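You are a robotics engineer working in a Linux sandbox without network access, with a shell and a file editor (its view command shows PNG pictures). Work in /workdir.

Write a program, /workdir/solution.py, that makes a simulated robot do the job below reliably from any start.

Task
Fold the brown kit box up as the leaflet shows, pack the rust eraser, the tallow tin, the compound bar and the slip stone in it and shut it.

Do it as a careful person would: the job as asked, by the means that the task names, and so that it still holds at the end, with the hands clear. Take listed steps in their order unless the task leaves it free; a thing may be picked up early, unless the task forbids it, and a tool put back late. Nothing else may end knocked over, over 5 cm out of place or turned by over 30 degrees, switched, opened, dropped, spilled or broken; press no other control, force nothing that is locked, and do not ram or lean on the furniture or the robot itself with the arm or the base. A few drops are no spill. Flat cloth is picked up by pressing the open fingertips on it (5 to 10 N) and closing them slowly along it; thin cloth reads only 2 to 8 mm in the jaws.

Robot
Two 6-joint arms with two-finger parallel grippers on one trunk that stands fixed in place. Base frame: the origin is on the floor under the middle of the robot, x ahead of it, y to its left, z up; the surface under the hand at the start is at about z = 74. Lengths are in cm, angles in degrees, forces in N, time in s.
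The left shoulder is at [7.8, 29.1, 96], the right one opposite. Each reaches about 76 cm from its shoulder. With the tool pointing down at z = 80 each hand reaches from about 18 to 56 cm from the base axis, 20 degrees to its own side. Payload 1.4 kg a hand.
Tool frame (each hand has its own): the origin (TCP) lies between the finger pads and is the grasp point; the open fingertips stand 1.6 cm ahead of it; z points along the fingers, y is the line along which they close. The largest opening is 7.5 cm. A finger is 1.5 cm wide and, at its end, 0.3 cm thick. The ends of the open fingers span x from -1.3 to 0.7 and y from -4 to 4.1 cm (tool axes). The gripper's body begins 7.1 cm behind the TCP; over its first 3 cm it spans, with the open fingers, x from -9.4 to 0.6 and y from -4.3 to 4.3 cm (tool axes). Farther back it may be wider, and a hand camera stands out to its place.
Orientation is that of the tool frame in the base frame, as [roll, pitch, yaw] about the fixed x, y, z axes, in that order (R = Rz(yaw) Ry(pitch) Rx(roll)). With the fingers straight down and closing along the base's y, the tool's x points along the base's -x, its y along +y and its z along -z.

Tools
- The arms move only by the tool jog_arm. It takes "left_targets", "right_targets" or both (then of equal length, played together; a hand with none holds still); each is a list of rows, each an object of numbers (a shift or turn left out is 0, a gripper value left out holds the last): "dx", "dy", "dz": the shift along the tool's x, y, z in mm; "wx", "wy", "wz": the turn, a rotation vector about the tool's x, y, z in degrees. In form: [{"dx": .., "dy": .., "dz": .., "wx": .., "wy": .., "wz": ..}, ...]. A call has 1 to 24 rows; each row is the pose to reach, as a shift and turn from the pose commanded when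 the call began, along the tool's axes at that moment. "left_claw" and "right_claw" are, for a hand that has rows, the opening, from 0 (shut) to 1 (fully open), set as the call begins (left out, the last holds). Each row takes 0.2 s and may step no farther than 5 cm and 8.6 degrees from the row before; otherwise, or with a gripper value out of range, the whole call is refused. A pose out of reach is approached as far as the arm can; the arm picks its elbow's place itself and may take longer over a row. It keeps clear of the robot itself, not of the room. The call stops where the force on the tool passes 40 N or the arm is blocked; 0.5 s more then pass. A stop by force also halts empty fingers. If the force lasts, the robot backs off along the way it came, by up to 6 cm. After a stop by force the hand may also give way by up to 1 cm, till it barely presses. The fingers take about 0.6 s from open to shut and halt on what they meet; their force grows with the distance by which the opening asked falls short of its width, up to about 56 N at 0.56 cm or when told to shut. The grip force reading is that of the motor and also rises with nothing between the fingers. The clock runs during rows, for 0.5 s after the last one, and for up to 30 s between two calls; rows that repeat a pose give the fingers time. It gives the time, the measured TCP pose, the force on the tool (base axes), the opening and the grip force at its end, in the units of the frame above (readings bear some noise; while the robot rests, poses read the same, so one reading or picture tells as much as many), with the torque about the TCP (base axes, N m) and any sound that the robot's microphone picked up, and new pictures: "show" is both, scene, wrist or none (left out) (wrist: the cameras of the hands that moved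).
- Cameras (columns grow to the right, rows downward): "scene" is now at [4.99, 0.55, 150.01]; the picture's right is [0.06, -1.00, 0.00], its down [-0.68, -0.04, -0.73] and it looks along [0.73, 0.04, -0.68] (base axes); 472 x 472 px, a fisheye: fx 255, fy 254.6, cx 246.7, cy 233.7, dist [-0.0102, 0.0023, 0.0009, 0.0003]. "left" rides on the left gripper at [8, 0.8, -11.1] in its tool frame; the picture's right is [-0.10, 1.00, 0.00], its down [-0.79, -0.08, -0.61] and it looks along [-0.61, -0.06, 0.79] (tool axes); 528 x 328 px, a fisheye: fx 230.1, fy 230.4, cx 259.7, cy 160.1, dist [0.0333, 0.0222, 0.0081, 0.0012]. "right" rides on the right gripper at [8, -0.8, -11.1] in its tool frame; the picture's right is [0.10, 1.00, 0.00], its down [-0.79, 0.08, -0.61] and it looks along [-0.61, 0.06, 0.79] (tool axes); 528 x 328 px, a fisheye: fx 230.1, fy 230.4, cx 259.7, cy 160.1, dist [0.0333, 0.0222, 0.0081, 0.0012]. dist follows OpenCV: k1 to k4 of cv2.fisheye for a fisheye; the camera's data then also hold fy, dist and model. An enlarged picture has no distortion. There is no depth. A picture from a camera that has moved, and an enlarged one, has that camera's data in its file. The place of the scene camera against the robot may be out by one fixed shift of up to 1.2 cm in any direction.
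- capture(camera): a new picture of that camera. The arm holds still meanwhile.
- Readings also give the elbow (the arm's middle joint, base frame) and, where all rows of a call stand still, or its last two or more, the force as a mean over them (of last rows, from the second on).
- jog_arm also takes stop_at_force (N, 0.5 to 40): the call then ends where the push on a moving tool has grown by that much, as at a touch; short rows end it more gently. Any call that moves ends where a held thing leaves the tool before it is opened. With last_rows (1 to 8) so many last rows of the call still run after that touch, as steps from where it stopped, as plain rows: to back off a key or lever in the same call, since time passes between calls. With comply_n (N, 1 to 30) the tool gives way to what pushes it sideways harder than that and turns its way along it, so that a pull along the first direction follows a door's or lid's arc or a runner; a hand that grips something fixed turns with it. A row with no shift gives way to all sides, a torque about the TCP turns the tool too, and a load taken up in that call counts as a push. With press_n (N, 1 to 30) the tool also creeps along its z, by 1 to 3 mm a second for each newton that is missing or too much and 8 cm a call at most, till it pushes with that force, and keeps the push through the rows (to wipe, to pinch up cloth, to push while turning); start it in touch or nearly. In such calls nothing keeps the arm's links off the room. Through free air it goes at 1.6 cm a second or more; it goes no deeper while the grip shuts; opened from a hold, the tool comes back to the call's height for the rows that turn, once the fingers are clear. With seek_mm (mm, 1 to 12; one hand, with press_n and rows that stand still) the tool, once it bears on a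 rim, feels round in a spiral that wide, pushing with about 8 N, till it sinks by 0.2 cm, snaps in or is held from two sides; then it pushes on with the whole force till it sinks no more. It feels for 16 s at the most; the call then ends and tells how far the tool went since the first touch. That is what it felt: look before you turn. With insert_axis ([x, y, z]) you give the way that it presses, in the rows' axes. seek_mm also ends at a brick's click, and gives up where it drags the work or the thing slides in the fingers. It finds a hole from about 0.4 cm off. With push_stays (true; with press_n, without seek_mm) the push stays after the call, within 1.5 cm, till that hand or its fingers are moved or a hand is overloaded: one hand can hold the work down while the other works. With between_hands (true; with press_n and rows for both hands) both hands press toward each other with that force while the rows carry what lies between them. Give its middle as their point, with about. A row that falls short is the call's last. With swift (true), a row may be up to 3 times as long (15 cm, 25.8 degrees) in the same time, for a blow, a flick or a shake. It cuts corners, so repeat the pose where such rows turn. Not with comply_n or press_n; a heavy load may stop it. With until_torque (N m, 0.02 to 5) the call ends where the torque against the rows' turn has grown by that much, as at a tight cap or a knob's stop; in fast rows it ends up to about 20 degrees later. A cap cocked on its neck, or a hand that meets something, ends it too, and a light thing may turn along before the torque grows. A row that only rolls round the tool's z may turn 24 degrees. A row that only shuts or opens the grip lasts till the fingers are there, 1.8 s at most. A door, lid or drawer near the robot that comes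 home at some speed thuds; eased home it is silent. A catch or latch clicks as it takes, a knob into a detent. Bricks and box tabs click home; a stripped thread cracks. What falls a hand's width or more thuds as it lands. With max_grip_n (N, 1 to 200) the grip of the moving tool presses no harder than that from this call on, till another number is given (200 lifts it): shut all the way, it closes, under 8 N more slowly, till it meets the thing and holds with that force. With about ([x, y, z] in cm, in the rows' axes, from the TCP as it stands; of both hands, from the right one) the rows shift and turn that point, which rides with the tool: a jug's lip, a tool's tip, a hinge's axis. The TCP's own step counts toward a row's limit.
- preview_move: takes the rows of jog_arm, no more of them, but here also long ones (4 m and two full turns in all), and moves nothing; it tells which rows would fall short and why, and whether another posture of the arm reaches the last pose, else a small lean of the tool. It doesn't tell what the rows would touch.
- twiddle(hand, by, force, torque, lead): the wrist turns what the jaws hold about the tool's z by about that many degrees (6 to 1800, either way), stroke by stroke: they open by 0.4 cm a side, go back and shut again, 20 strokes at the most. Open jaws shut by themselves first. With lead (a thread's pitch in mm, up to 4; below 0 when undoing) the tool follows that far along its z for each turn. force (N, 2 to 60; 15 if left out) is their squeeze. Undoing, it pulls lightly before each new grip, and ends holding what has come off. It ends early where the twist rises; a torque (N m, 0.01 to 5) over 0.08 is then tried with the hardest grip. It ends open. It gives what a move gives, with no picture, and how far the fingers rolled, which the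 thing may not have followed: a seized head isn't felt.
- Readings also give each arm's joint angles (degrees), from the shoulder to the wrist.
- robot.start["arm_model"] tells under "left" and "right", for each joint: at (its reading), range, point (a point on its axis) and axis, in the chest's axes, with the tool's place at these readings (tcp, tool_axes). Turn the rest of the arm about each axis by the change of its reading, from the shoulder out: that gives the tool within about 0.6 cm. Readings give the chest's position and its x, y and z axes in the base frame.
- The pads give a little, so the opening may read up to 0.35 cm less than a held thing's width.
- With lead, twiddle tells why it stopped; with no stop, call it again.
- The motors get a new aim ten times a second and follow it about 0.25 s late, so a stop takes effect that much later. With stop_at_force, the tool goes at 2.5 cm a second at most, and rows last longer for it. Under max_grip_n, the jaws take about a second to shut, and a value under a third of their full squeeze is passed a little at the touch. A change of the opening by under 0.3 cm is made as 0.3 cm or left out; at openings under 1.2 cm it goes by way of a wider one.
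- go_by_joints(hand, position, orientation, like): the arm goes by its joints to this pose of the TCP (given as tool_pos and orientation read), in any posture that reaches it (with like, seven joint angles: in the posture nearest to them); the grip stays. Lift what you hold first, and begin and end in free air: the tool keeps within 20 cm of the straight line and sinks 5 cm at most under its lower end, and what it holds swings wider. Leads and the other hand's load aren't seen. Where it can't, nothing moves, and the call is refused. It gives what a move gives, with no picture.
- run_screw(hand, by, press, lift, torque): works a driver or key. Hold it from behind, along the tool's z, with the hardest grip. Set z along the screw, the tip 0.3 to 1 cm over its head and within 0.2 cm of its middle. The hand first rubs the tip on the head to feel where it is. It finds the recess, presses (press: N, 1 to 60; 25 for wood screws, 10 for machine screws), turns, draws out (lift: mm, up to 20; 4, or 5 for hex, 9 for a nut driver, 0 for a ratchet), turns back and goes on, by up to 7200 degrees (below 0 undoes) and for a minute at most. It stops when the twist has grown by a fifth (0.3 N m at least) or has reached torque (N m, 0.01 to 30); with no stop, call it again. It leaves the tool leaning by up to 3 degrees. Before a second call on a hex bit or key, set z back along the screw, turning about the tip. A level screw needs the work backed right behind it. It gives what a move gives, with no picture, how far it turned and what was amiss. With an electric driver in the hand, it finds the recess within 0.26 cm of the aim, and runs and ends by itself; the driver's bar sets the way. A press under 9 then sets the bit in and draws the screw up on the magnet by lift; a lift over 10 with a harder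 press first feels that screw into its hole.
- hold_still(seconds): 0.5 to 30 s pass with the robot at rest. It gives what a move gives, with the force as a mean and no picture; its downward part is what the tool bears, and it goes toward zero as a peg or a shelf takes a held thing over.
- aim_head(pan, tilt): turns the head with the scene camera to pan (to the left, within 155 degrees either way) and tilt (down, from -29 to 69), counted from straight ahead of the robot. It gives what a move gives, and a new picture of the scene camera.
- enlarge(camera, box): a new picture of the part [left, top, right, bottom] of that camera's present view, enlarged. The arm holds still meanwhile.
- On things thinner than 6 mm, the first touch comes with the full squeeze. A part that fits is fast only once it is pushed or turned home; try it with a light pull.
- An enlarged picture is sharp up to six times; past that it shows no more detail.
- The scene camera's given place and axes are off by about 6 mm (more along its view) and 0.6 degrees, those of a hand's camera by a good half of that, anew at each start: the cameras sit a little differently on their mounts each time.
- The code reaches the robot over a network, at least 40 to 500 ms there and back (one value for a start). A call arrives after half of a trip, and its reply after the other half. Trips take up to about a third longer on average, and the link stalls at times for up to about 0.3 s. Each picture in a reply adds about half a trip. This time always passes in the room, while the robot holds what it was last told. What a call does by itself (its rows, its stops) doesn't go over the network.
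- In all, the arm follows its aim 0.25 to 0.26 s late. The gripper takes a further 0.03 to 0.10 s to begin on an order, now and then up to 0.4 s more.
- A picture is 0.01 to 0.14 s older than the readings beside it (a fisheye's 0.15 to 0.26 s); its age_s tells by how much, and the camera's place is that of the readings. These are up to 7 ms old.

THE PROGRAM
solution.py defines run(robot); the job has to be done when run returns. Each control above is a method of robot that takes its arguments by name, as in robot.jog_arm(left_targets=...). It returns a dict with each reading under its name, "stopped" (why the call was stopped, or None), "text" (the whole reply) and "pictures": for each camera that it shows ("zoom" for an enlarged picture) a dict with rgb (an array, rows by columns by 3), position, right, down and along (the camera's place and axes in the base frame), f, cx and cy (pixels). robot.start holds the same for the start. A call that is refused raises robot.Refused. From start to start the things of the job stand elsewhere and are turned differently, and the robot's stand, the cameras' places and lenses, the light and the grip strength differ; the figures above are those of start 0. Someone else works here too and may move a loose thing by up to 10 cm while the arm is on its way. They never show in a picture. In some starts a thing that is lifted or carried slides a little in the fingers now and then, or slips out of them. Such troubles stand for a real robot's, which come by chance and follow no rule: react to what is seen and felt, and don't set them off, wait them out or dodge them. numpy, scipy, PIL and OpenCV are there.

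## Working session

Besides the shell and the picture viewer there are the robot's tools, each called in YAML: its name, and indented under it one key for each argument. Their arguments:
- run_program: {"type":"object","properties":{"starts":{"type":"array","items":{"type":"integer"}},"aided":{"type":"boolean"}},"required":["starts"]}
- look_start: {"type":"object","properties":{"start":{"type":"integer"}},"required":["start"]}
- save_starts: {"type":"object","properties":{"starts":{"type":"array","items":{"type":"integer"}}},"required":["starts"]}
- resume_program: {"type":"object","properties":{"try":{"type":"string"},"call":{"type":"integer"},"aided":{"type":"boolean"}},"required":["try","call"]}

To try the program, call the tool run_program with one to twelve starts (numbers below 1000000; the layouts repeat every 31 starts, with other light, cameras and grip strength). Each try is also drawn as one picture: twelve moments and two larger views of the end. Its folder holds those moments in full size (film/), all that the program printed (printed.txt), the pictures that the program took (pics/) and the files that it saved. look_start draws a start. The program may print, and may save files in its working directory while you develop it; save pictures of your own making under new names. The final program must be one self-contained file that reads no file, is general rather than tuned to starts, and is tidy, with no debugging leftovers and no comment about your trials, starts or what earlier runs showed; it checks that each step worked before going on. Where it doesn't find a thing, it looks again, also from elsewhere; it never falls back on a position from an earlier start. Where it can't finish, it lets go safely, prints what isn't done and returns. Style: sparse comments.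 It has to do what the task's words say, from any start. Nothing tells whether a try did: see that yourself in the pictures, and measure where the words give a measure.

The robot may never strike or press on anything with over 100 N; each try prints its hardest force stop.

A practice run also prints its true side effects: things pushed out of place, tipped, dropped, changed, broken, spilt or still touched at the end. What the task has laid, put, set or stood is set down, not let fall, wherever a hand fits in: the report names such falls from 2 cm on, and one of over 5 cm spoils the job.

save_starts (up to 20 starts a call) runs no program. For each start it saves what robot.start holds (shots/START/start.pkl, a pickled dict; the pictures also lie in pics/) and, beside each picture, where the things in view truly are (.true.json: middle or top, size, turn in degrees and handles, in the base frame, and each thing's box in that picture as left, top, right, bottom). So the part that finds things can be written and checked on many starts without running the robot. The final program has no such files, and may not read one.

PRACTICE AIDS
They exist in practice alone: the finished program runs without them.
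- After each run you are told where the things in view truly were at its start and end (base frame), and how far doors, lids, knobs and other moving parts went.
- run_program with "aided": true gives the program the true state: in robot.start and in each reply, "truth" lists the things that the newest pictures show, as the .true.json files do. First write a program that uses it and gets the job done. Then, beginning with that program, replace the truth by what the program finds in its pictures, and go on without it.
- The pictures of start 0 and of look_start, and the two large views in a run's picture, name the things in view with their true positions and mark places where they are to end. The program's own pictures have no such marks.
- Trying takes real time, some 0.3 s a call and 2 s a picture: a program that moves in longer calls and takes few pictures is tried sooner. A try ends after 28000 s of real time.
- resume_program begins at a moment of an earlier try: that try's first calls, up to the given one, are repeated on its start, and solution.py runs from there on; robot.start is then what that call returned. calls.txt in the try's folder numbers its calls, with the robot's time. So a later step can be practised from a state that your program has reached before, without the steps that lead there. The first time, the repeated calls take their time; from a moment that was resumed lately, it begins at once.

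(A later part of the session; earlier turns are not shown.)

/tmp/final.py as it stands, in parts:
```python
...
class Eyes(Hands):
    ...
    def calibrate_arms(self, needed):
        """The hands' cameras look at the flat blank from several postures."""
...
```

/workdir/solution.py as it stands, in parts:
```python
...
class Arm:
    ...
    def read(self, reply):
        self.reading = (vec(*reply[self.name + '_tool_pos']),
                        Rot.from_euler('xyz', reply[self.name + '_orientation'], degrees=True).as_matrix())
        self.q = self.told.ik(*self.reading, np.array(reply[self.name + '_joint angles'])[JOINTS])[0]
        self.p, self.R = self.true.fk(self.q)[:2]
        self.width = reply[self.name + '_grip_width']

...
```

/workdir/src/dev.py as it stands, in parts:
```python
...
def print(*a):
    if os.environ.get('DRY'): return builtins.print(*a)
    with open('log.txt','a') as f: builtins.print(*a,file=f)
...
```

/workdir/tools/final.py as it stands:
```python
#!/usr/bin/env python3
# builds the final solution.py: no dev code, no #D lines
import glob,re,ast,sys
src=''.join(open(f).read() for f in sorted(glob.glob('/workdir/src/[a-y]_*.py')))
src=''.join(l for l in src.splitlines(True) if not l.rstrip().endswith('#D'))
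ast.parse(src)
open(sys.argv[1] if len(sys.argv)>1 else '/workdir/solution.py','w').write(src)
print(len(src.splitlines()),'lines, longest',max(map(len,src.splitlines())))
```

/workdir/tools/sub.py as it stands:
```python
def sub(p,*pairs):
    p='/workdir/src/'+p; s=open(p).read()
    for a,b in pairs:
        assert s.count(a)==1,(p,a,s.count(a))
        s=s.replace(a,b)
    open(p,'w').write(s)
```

```bash
cd /workdir && sed -n 1170,1540p solution.py
```

```text
            for _ in range(2):
                if arm.width > 1.05:
                    self.move({arm: [(arm.tip(), R, -3 * UP)] * 10}, claw=0)
            if arm.width < 1.05 and arm.tip()[2] < TABLE + 3.6:
                break
        for grip, force in ((30, 27), (22, 26), (16, 22), (11, 16)) * 2:
            if 'click' not in self.heard and 0.5 < arm.width < 1.05:
                self.move({arm: [(arm.tip(), R, -force * UP)] * 6}, claw=0, max_grip_n=grip)
        p = arm.tip()
        self.move({arm: [(p, R, -5 * UP), (p, R)]})
        self.move({arm: [(p, R)] * 3}, claw=1, max_grip_n=200)
        if 'click' not in self.heard:
            self.move({arm: [(p + B.way(0, -1, 3), R), (p + B.way(0, -1.5, 6), R)]}, step=1.5)
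        self.move({arm: [(arm.aim[0] + R @ TIP + 10 * UP, R)]})

    def fold_front(self):
        B, arm, holder = self.box, self.front, self.back
        self.hold(holder, B(0, 3, CARD), B.lean(holder, 34), B.way(0, -3, -16))
        sprung = self.angles.get('inner', 0) > 15
        if sprung:
            R = B.square(arm, 55)
            self.go(arm, B(0, -18, 3.3), R, finger(R, B.way(0, -1, 0)), claw=1, over=13)
            self.gather_front(arm, ((JAW, 55, 0), (5.8, 48, 1)))
        elif self.angles['front'] < 28:
            self.lift_front(arm)
        if sprung or self.roll_front(arm):
            self.gather_front(arm, ((4.6, 36, 4), (3.6, 15, 6), (2.8, 0, 5)))
            self.pinch_front(arm)
        self.leave(holder)

    def press_front(self):
        """Presses on the standing front wall's top."""
        B, arm = self.box, self.front
        top, R = B(self.axis(), -8.35, WALL + CARD), B.lean(arm, 0, 8)
        self.go(arm, top + 1.5 * UP, R, claw=0)
        top += (top - arm.tip()) * (0.7, 0.7, 0)
        self.move({arm: [(top, R, -4 * UP)]}, step=0.5)
        for force in (18, 30):
            if arm.tip()[2] > TABLE + 4.6 and 'click' not in self.heard:
                self.move({arm: [(arm.tip(), R, -force * UP)] * 3}, step=1.5)
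        self.leave(arm)

    def fold_back(self):
        """Folds the back wall's crease by standing the tray up on it."""
        B, arm, holder = self.box, self.front, self.back
        self.hold(holder, B(-1.2, 11.2, CARD), B.square(holder, 48), B.way(0, -2, -20))
        hinge, out, R = B(0, END, 0), B.way(0, -1, 0), B.square(arm, 55)
        self.go(arm, B(0, -11, 3), R, claw=0)
        self.move({arm: [(B(0, -9, 3), R, -5 * out)]}, step=0.7)
        x, z = (arm.tip() - hinge) @ np.c_[out, UP]

        def tipped(angle, across, along=6):
            p, force = round_about(hinge, out, angle + np.degrees(np.arctan2(z, x)), np.hypot(x, z), across)
            return p, B.square(arm, 55 - 0.45 * angle), force - along * unit(p - hinge)

        self.move({arm: [tipped(a, min(a / 3, 2.2)) for a in (0, 3, 8, 15, 30, 45)]}, step=1.5)
        self.move({arm: [tipped(a, 1.8) for a in (60, 75, 88)]}, step=1.5)
        self.move({arm: [tipped(a, (a - 50) / 40) for a in (80, 60, 45, 30, 20)] + [tipped(20, 0, 0), (B(0, -12, 10), R)]}, step=1.5)
        self.leave(holder, aside=-4 * out)
        self.park(holder)
        self.rock_back()

    def rock_back(self):
        """Brings the tray, which may stay tipped up on the folded back crease, down on the table."""
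        B, arm = self.box, self.front
        R = B.square(arm, 5)
        arc = [round_about(B(self.axis(), END, CARD), B.way(0, -1, 0), a, 6)[0] for a in (55, 35, 20, 4)]
        self.go(arm, arc[0], R, claw=0, over=17)
        self.move({arm: [(p, R) for p in arc[1:]] + [(arc[-1], R, -2 * UP)]}, step=0.7)
        self.leave(arm, 14)

    def break_wing(self, s):
        B, arm, holder = self.box, self.front, self.back
        self.hold(holder, B(s * 10.5, 24, CARD), B.lean(holder, 30, 10 if s > 0 else -3), -15 * UP)
        self.clamp(arm, -s, 2.5)
        self.tilt(arm, holder, B(s * WING, 0, 0), B.way(s, 0, 0), 38, 2)

    def break_flap(self):
        B, arm, holder = self.box, self.front, self.back
        self.hold(holder, B(0, 32, CARD), B.lean(holder, 30), -15 * UP)
        self.clamp(arm, -1, 2.5)
        self.tilt(arm, holder, B(0, FLAP, 0), B.way(0, 1, 0), 34, 1.5)

    def hold_lid(self, u, push):
        """Presses the lid, which hovers on the folded back crease, down on the table."""
        B, arm = self.box, self.front
        hinge, out = B(max(u, self.edge + 5 - B.middle[0]), END, CARD), B.way(0, 1, 0)
        R = B.square(arm, 22, np.clip(3 * (hinge[0] - 41), 0, 12))
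        arc = [round_about(hinge, out, a, 9.7)[0] for a in (50, 35, 20, 8, 1)]
        self.go(arm, arc[0], R, claw=0, over=15)
        self.move({arm: [(p, R) for p in arc[1:]] + [(arc[-1], R, -4 * UP)]}, step=0.7)
        self.move({arm: [(arm.tip(), R, push - 16 * UP)]})

    def free_lid(self):
        B, arm = self.box, self.front
        R, hinge = arm.aim[1], B(B.local(arm.tip())[0], END, CARD)
        arc = [round_about(hinge, B.way(0, 1, 0), a, norm(arm.tip() - hinge))[0] for a in (0, 10, 25, 45)]
        self.move({arm: [(arc[0], R, -3 * UP)] + [(p, R) for p in arc[1:]] + [(arc[-1] + 8 * UP, R)]}, step=1.5)
        self.rock_back()

    def fold_wing(self, s):
        B, arm = self.box, self.back
        self.hold_lid(-3 * s, B.way(3 * s, 0, 0))
        self.fold_aside(arm, s, B(s * WING, 25, 0), 4.66, 166, 2)
        self.park(arm)
        self.free_lid()

    def fold_flap(self, top):
        B, arm = self.box, self.back
        self.hold_lid(0, B.way(0, 3, 0))
        self.fold_over(arm, B(0, FLAP, 0), B.way(0, 1, 0), 4.6, B.square(arm, 25), top, 0.5)
        self.park(arm)
        self.free_lid()

    def behind_lid(self, wall, lid, along, push, side, drag=0):
        """A way for the back hand: on the lid's outside, along from its crease, with the creases at these angles."""
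        B, (s, c), (sl, cl) = self.box, sincos(wall), sincos(wall + lid)
        return (B(0, END + WALL * c + along * cl + 0.4 * sl, CARD / 2 + WALL * s + along * sl - 0.4 * cl), B.square(self.back, side),
                B.way(0, drag * cl - push * sl, drag * sl + push * cl))

    def raise_lid(self):
        """Stands the back wall up with the lid on it, and breaks the lid's crease."""
        B, arm, holder, way = self.box, self.back, self.front, self.behind_lid
        self.hold(holder, B(0, -1, CARD), B.square(holder, 30), B.way(0, 2, -16))
        R = B.square(arm, 62)
        self.go(arm, B(0, 34, 2.5), R, claw=0, over=16)
        self.move({arm: [(B(0, 28, 2.5), R), way(20, 3, 14, 1.5, 66), way(35, 5, 13.5, 1.5, 70)]
                   + [way(wall, 5, 13.5, 1.5, 70) for wall in (45, 60, 75, 90)]}, step=1.5)
        self.move({arm: [way(90, lid, 13.5, 2, 65) for lid in (15, 32)]}, step=1.5)
        self.wait(30)
        self.move({arm: [way(wall, 10, 13.5, 0, 70) for wall in (90, 70, 50, 35)] + [(B(0, 31, 13), R), (B(0, 31, 24), R)]})
        self.leave(holder)

    def on_lid(self, lid, along, side, push=0, up=0):
        """A way for the front hand: on the lid's outside, with the back wall upright."""
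        B, (s, c) = self.box, sincos(lid)
        return (B(0, END - CARD / 2 * (1 - c) - along * s, WALL + CARD / 2 * (1 + s) + along * c + up), B.square(self.front, side),
                B.way(0, push, -0.7 * (push > 0)))

    def shut_lid(self):
        """One hand brings the lid over; the other straddles its edge, steers the flap in and presses it home."""
        B, front, back, behind, on = self.box, self.front, self.back, self.behind_lid, self.on_lid
        pushing, sliding = finger(B.square(back, 30), B.way(0, -1, 0)), finger(B.square(front, 0), B.way(0, 1, 0))
        self.go(back, B(0, 31, 12), B.square(back, 66), pushing, claw=1, over=20)
        R = B.square(front, 60)
        self.go(front, B(0, -12, 4.5), R, claw=0)
        self.move({front: [(B(0, -9, 4.5), R)]}, step=0.7)
        self.move({back: [behind(*way) for way in ((32, 8, 13.5, 0, 70), (45, 12, 13.5, 0.3, 70), (70, 18, 13.5, 0.7, 70),
                                                   (90, 28, 12, 1.2, 52), (90, 40, 9.5, 1.5, 40), (90, 50, 7, 2, 32))]},
                  pt=pushing, step=1.5)
        self.move({back: [behind(90, 68, 6.6, 2.2, 28)]}, pt=pushing, step=1)
        self.move({front: [(B(0, -13, 5.5), R), (B(0, -14, 16), B.square(front, 20))]})
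        self.move({front: [on(67, 11.4, 0, 0, up) for up in (6, 2, 0)]}, pt=sliding, claw=1, step=1)
        self.move({front: [on(67, 10, 1, 2), on(67, 8.6, 4, 4)]}, pt=sliding, step=0.6)
        self.move({front: [on(74, 8.6, 11, 4), on(81, 8.6, 18, 4)]}, pt=sliding, step=0.6)
        self.move({back: [behind(90, 84, 5, 4, 18)]}, pt=pushing, step=0.6)
        self.move({front: [on(82, 9.5, 8), on(82, 11, 0, 0, 1.5), on(82, 12, 0, 0, 5)]}, pt=sliding, step=0.8)
        R = B.square(front, 25)
        self.move({front: [(B(0, -5.5, 11), R)] * 3}, claw=0)
        self.move({front: [(B(0, -5.5, 8), R, -2 * UP), (B(0, -5.5, 5.8), R, -6 * UP)]}, step=0.7)
        self.move({front: [(front.tip(), R, -12 * UP)] * 3})
        self.wait(30)
        self.leave(back, aside=B.way(0, 8, 0), pt=pushing)
        self.leave(front, aside=B.way(0, -8, 0))


class Job(Folder):
    """The leaflet's steps in their order, each checked in a picture."""

    def prepare(self):
        self.first_look()
        self.find_things(self.things)
        for _ in range(3):
            before = self.box
            good = self.calibrate_arms(3)
            self.look()
            if min(good) >= 3 and norm(self.box.middle - before.middle) < 0.7:
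                break
        else:
            raise Failed('the hand cameras do not make out the blank')
        self.y = -6 * self.box.lid
        self.make_room(self.things, (min(41, self.leaflet - 20), self.y), (self.near(), self.y))
        self.look()
        self.station(*[self.clear_of_edge(SIDE + WALL, 43.6)] * 2)
        good = self.calibrate_arms(5)

    def near(self):
        return min(max(41, self.edge + 12.5), self.leaflet - 17)

    def station(self, low, high):
        """Has the box square before the robot, between these distances."""
        x, y, _ = self.box.middle
        if not low - 0.6 < x < high + 0.6 or abs(y - self.y) > 3 or abs(self.box.yaw) > 5:
            self.shift(np.clip(x, low, high), self.y, (0, 20) if self.angles.get('front', 0) > 5 else (-11, 18))

    def clear_of_edge(self, rim, farthest):
        """A distance at which the near rim lies either well on the table or well over its edge."""
        if self.edge + rim + 3.2 < farthest:
            return min(max(41, self.edge + rim + 3.2), self.leaflet - 15.8)
        return min(41, self.edge + rim - 2.4)

    def achieve(self, name, rest, low, high, fold):
        """Folds a crease, which should then rest at rest, till it is seen between low and high."""
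        for attempt in range(4):
            fold(attempt)
            self.angles[name] = rest
            self.look(name)
            if low - 2 * attempt <= self.angles[name] <= high:
                return
        raise Failed('the %s does not stay folded' % (name if isinstance(name, str) else name[0]))

    def broken(self, name):
        """Tells whether a crease is seen to have taken a first set."""
        self.angles[name] = 13
        self.look(name, span=13)
        return self.angles[name] > 5

    def far_side(self, attempt):
        if attempt % 2 == 0 and self.angles.get(('side', 1), 0) < 76:
            x = self.clear_of_edge(SIDE + WALL, 43.6)
            for _ in range(3):
                self.station(x, x)
                self.break_far_side()
                if self.broken(('side', 1)):
                    break
        self.station(min(38, self.leaflet - 19), min(42, self.leaflet - 19))
        self.fold_side(1, 153 + 3 * attempt)

    def near_side(self, attempt):
        """Where the near side can stand out over the table's edge, a finger gets under it as it is."""
        if self.edge > 28:
            self.station(max(39.5, self.edge + 7), self.edge + 12)
        else:
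            x = min(max(41, self.edge + 14.5), self.leaflet - 15)
            for _ in range(3 * (self.angles.get(('side', -1), 0) < 5)):
                self.station(x, x + 2)
                self.break_near_side()
                if self.broken(('side', -1)):
                    break
            self.station(x, x + 2)
        self.fold_side(-1, 150 + 3 * attempt)

    def sides(self):
        self.achieve(('side', 1), 90, 85, 100, self.far_side)
        self.achieve(('side', -1), 90, 85, 100, self.near_side)

    def ears(self):
        def ear(_):
            if s > 0:
                self.station(min(38, self.leaflet - 19), min(43, self.leaflet - 19))
            else:
                self.station(max(39, self.edge + 11.5), 52)
            self.fold_ear(s, e)

        for s, e in ((-1, -1), (1, -1), (1, 1), (-1, 1)):
            self.achieve(('ear', s, e), 90, 72, 115, ear)

    def front_wall(self):
        x = max(min(41, self.leaflet - 17), self.edge + 8)
        for _ in range(3):
            self.station(x - 1, x + 2)
            self.break_front()
            if self.broken('front'):
                break
        self.lock_front(x)

    def lock_front(self, x):
        self.heard = ''
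        for _ in range(6):
            if self.angles['front'] > 78:
                self.press_front()
            else:
                self.station(x - 1, x + 2)
                self.heard = ''
                self.fold_front()
            self.look('front', guesses=[dict(zip(('front', 'top', 'inner'), a))
                                        for a in ((90, 83, 97), (50, 45, 55), (50, 50, 5), (30, 25, 25), (25, 0, 0))])
            if self.angles['front'] > 78 and 'click' in self.heard:
                self.angles.update({name: 90 for name in self.angles if name[0] == 'side' or name[::2] == ('ear', -1)}, front=90)
                return
        raise Failed('the front wall does not lock')

    def lid_creases(self):
        """Breaks the creases of the wings and the flap while the lid lies flat, then folds the back wall."""
        near, x = min(max(39, self.edge + 15), self.leaflet - 16), min(max(41, self.edge + 6), 43.5, self.leaflet - 17.5)
        creases = [(('wing', 1), x - 1, x + 1, lambda: self.break_wing(1)), ('flap', x - 1, x + 1, self.break_flap)]
        if self.edge < 28.25:
            creases.insert(0, (('wing', -1), near, 45, lambda: self.break_wing(-1)))
        for name, low, high, crease in creases:
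            for _ in range(3):
                self.station(low, high)
                crease()
                if self.broken(name):
                    break
        x = min(max(self.clear_of_edge(WING + 4.66, 43.3), self.edge + 6.5), 43.5)
        self.station(x - 0.2, x + 0.2)
        self.achieve('back', 27, 15, 60, lambda _: self.fold_back())

    def lid_parts(self):
        for s in (1, -1):
            self.achieve(('wing', s), 96, 84, 125, lambda _: self.fold_wing(s))
        self.achieve('flap', 61, 50, 100, lambda attempt: self.fold_flap(117 + 6 * attempt))
        self.angles['lid'] = 12
        self.achieve('back', 43, 33, 90, lambda _: self.raise_lid())

    def packed(self, thing, slack=2):
        """Tells whether the thing lies in the tray, and leaves room at the walls for the lid's wings and flap."""
        s, c = np.abs(sincos(0 if thing.round else thing.yaw - self.box.yaw))
        reach = np.abs(self.box.local(thing.place)[:2]) + np.array([(c, s), (s, c)]) @ thing.size[:2] / 2
        return (reach < vec(8.8, 7.4) + slack).all()

    def pack(self):
        def quarter(arm):
            """A free quarter of the tray, on the side of the hand that brings the thing."""
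            others = [t.place for t in self.things if t is not thing and self.packed(t)]
            return min((self.box(u, v, CARD) for u in (3.9, -3.9) for v in (3.1, -2.9)),
                       key=lambda p: sum(9 * max(5.5 - norm(p - o), 0) for o in others) - arm.side * p[1] - 0.3 * p[0]), self.box.yaw

        for attempt in range(8):
            self.find_things(self.things)
            left = [t for t in self.things if not self.packed(t, attempt // 3)]
            if not left:
                return
            for thing in left:
                self.look()
                if not self.packed(thing):
                    self.make_room([thing])
                self.carry(thing, quarter)
        raise Failed('the %s is not in the box' % left[0].name)

    def shut(self):
        for _ in range(3):
            self.look()
            self.shut_lid()
            self.look('lid', guesses=[dict(back=90, lid=90, flap=90), dict(back=60, lid=45, flap=60)])
            if self.angles['back'] + self.angles['lid'] > 170:
                return
        raise Failed('the lid does not stay shut')

    def let_go(self):
        """Puts back what a hand carries, takes all push off and brings the hands clear."""
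        if self.load:
            arm, thing = self.load
            self.put(arm, thing, thing.place, thing.yaw)
        for arm in self.arms:
            self.move({arm: [(arm.tip(), arm.R)] * 3}, claw=0.6, max_grip_n=200)
        self.park()


def run(robot):
    job = Job(robot)
    steps = [('getting ready', job.prepare), ('the side walls', job.sides), ('the ears', job.ears),
             ('the front wall', job.front_wall), ('the back wall', job.lid_creases), ('the wings and the flap', job.lid_parts),
             ('packing', job.pack), ('shutting the lid', job.shut)]
    for i, (_, step) in enumerate(steps):
        try:
            step()
        except (Failed, robot.Refused) as trouble:
            print('Stopped: %s. Not done: %s.' % (trouble, ', '.join(name for name, _ in steps[i:])))
            try:
                job.let_go()
            except (Failed, robot.Refused) as trouble:
                print('The hands may not be clear: %s.' % trouble)
            return
    print('The box is folded, packed and shut.')
```

```bash
cd /workdir && cat > tools/unused.py <<'EOF'
import ast,collections,sys
src=open('/workdir/solution.py').read()
t=ast.parse(src)
loads=collections.Counter()
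for n in ast.walk(t):
    if isinstance(n,ast.Name) and isinstance(n.ctx,ast.Load): loads[n.id]+=1
    if isinstance(n,ast.Attribute) and isinstance(n.ctx,ast.Load): loads[n.attr]+=1
for n in ast.walk(t):
    if isinstance(n,(ast.FunctionDef,ast.ClassDef)) and not loads[n.name] and not n.name.startswith('__'): print('unused def',n.name,n.lineno)
    if isinstance(n,(ast.Import,ast.ImportFrom)):
        for a in n.names:
            if not loads[a.asname or a.name]: print('unused import',a.name)
    if isinstance(n,ast.Attribute) and isinstance(n.ctx,ast.Store) and not loads[n.attr]: print('unused attr',n.attr,n.lineno)
for n in t.body:
    if isinstance(n,ast.Assign):
        for m in ast.walk(n):
            if isinstance(m,ast.Name) and isinstance(m.ctx,ast.Store) and not loads[m.id]: print('unused global',m.id)
for f in ast.walk(t):
    if isinstance(f,ast.FunctionDef):
        st={};ld=set()
        for m in ast.walk(f):
            if isinstance(m,ast.Name):
                if isinstance(m.ctx,ast.Store): st[m.id]=m.lineno
                else: ld.add(m.id)
        for a in f.args.args+f.args.kwonlyargs: st[a.arg]=f.lineno
        for k,l in st.items():
            if k not in ld and k not in('_','self'): print('unused local',f.name,k,l)
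# undefined names
import builtins,symtable
g=set(dir(builtins))
for n in t.body:
    if isinstance(n,(ast.FunctionDef,ast.ClassDef)): g.add(n.name)
    for m in ast.walk(n) if isinstance(n,(ast.Assign,)) else []:
        if isinstance(m,ast.Name) and isinstance(m.ctx,ast.Store): g.add(m.id)
    if isinstance(n,(ast.Import,ast.ImportFrom)):
        for a in n.names: g.add(a.asname or a.name)
def walk(tab):
    for s in tab.get_symbols():
        if s.is_global() and s.is_referenced() and s.get_name() not in g: print('undefined',tab.get_name(),s.get_name())
    for c in tab.get_children(): walk(c)
walk(symtable.symtable(src,'s','exec'))
EOF
python3 tools/unused.py; grep -n "good = self.calibrate_arms(5)" -A2 src/h_job.py; ls runs/004_start0/pics runs/002_start1/pics | head -50
```

```text
unused def run 1519
24:        good = self.calibrate_arms(5)
25-        print('calibration', good)  #D
26-        self.mark('ready')  #D
runs/002_start1/pics:
000_left.json
000_left.png
000_right.json
000_right.png
000_scene.json
000_scene.png

runs/004_start0/pics:
000_left.json
000_left.png
000_right.json
000_right.png
000_scene.json
000_scene.png
003_scene.json
003_scene.png
004_zoom.json
004_zoom.png
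005_zoom.json
005_zoom.png
006_zoom.json
006_zoom.png
007_zoom.json
007_zoom.png
008_zoom.json
008_zoom.png
009_zoom.json
009_zoom.png
010_scene.json
010_scene.png
011_zoom.json
011_zoom.png
```

```bash
cd /workdir && python3 -c "
import cv2,numpy as np
ims=[cv2.imread('runs/004_start0/pics/%03d_zoom.png'%i) for i in (4,5,6,7,8,9)]
print([i.shape for i in ims])
ims=[cv2.resize(i,(560,int(560*i.shape[0]/i.shape[1]))) for i in ims]
h=max(i.shape[0] for i in ims)
ims=[np.pad(i,((0,h-i.shape[0]),(0,0),(0,0))) for i in ims]
cv2.imwrite('/tmp/leaf.png',np.vstack([np.hstack(ims[:3]),np.hstack(ims[3:])]))
"
```

```text
[(472, 472, 3), (472, 472, 3), (472, 472, 3), (472, 472, 3), (472, 472, 3), (472, 472, 3)]
```

View /tmp/leaf.png

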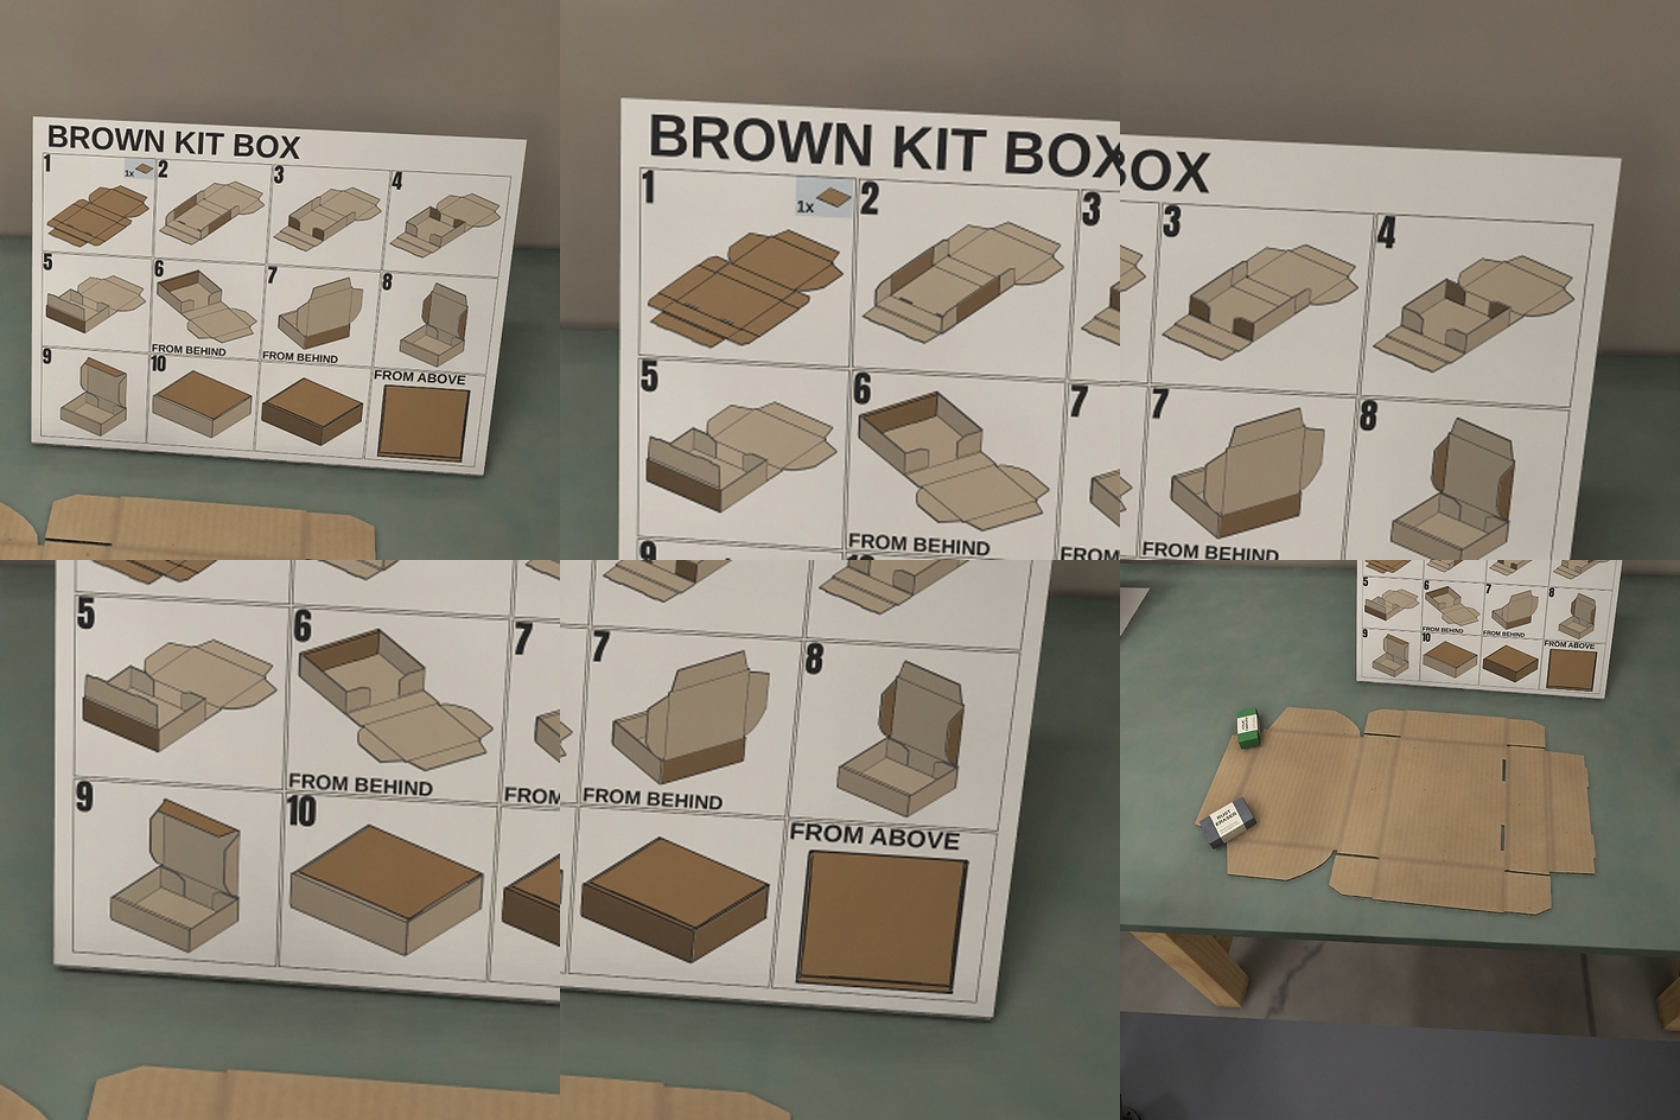

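```bash
cd /workdir && cp -r src /tmp/src_bak6 && python3 - <<'EOF'
exec(open('tools/sub.py').read())
sub('h_job.py',("""        good = self.calibrate_arms(5)
        print('calibration', good)  #D
""","""        self.calibrate_arms(5)
"""))
EOF
grep -n "#D" src/*.py | wc -l; python3 tools/final.py; python3 tools/unused.py; grep -n "print(" solution.py; grep -n "truth\|open(" solution.py
```

```text
62
1534 lines, longest 133
unused def run 1519
734:    def footprint(self, pose):
745:        free = green | cv2.dilate(self.footprint(self.box.pose), np.ones((5, 5)))
867:        on_card = cv2.dilate(self.footprint(self.box.pose), np.ones((5, 5)))[self.cell(thing.place)]
918:        swept = self.footprint(B.pose)
921:                swept |= self.footprint(lying(*(B.middle[:2] + k * (vec(x, y) - B.middle[:2])), B.yaw * (1 - k), B.lid))
1528:            print('Stopped: %s. Not done: %s.' % (trouble, ', '.join(name for name, _ in steps[i:])))
1532:                print('The hands may not be clear: %s.' % trouble)
1534:    print('The box is folded, packed and shut.')
```

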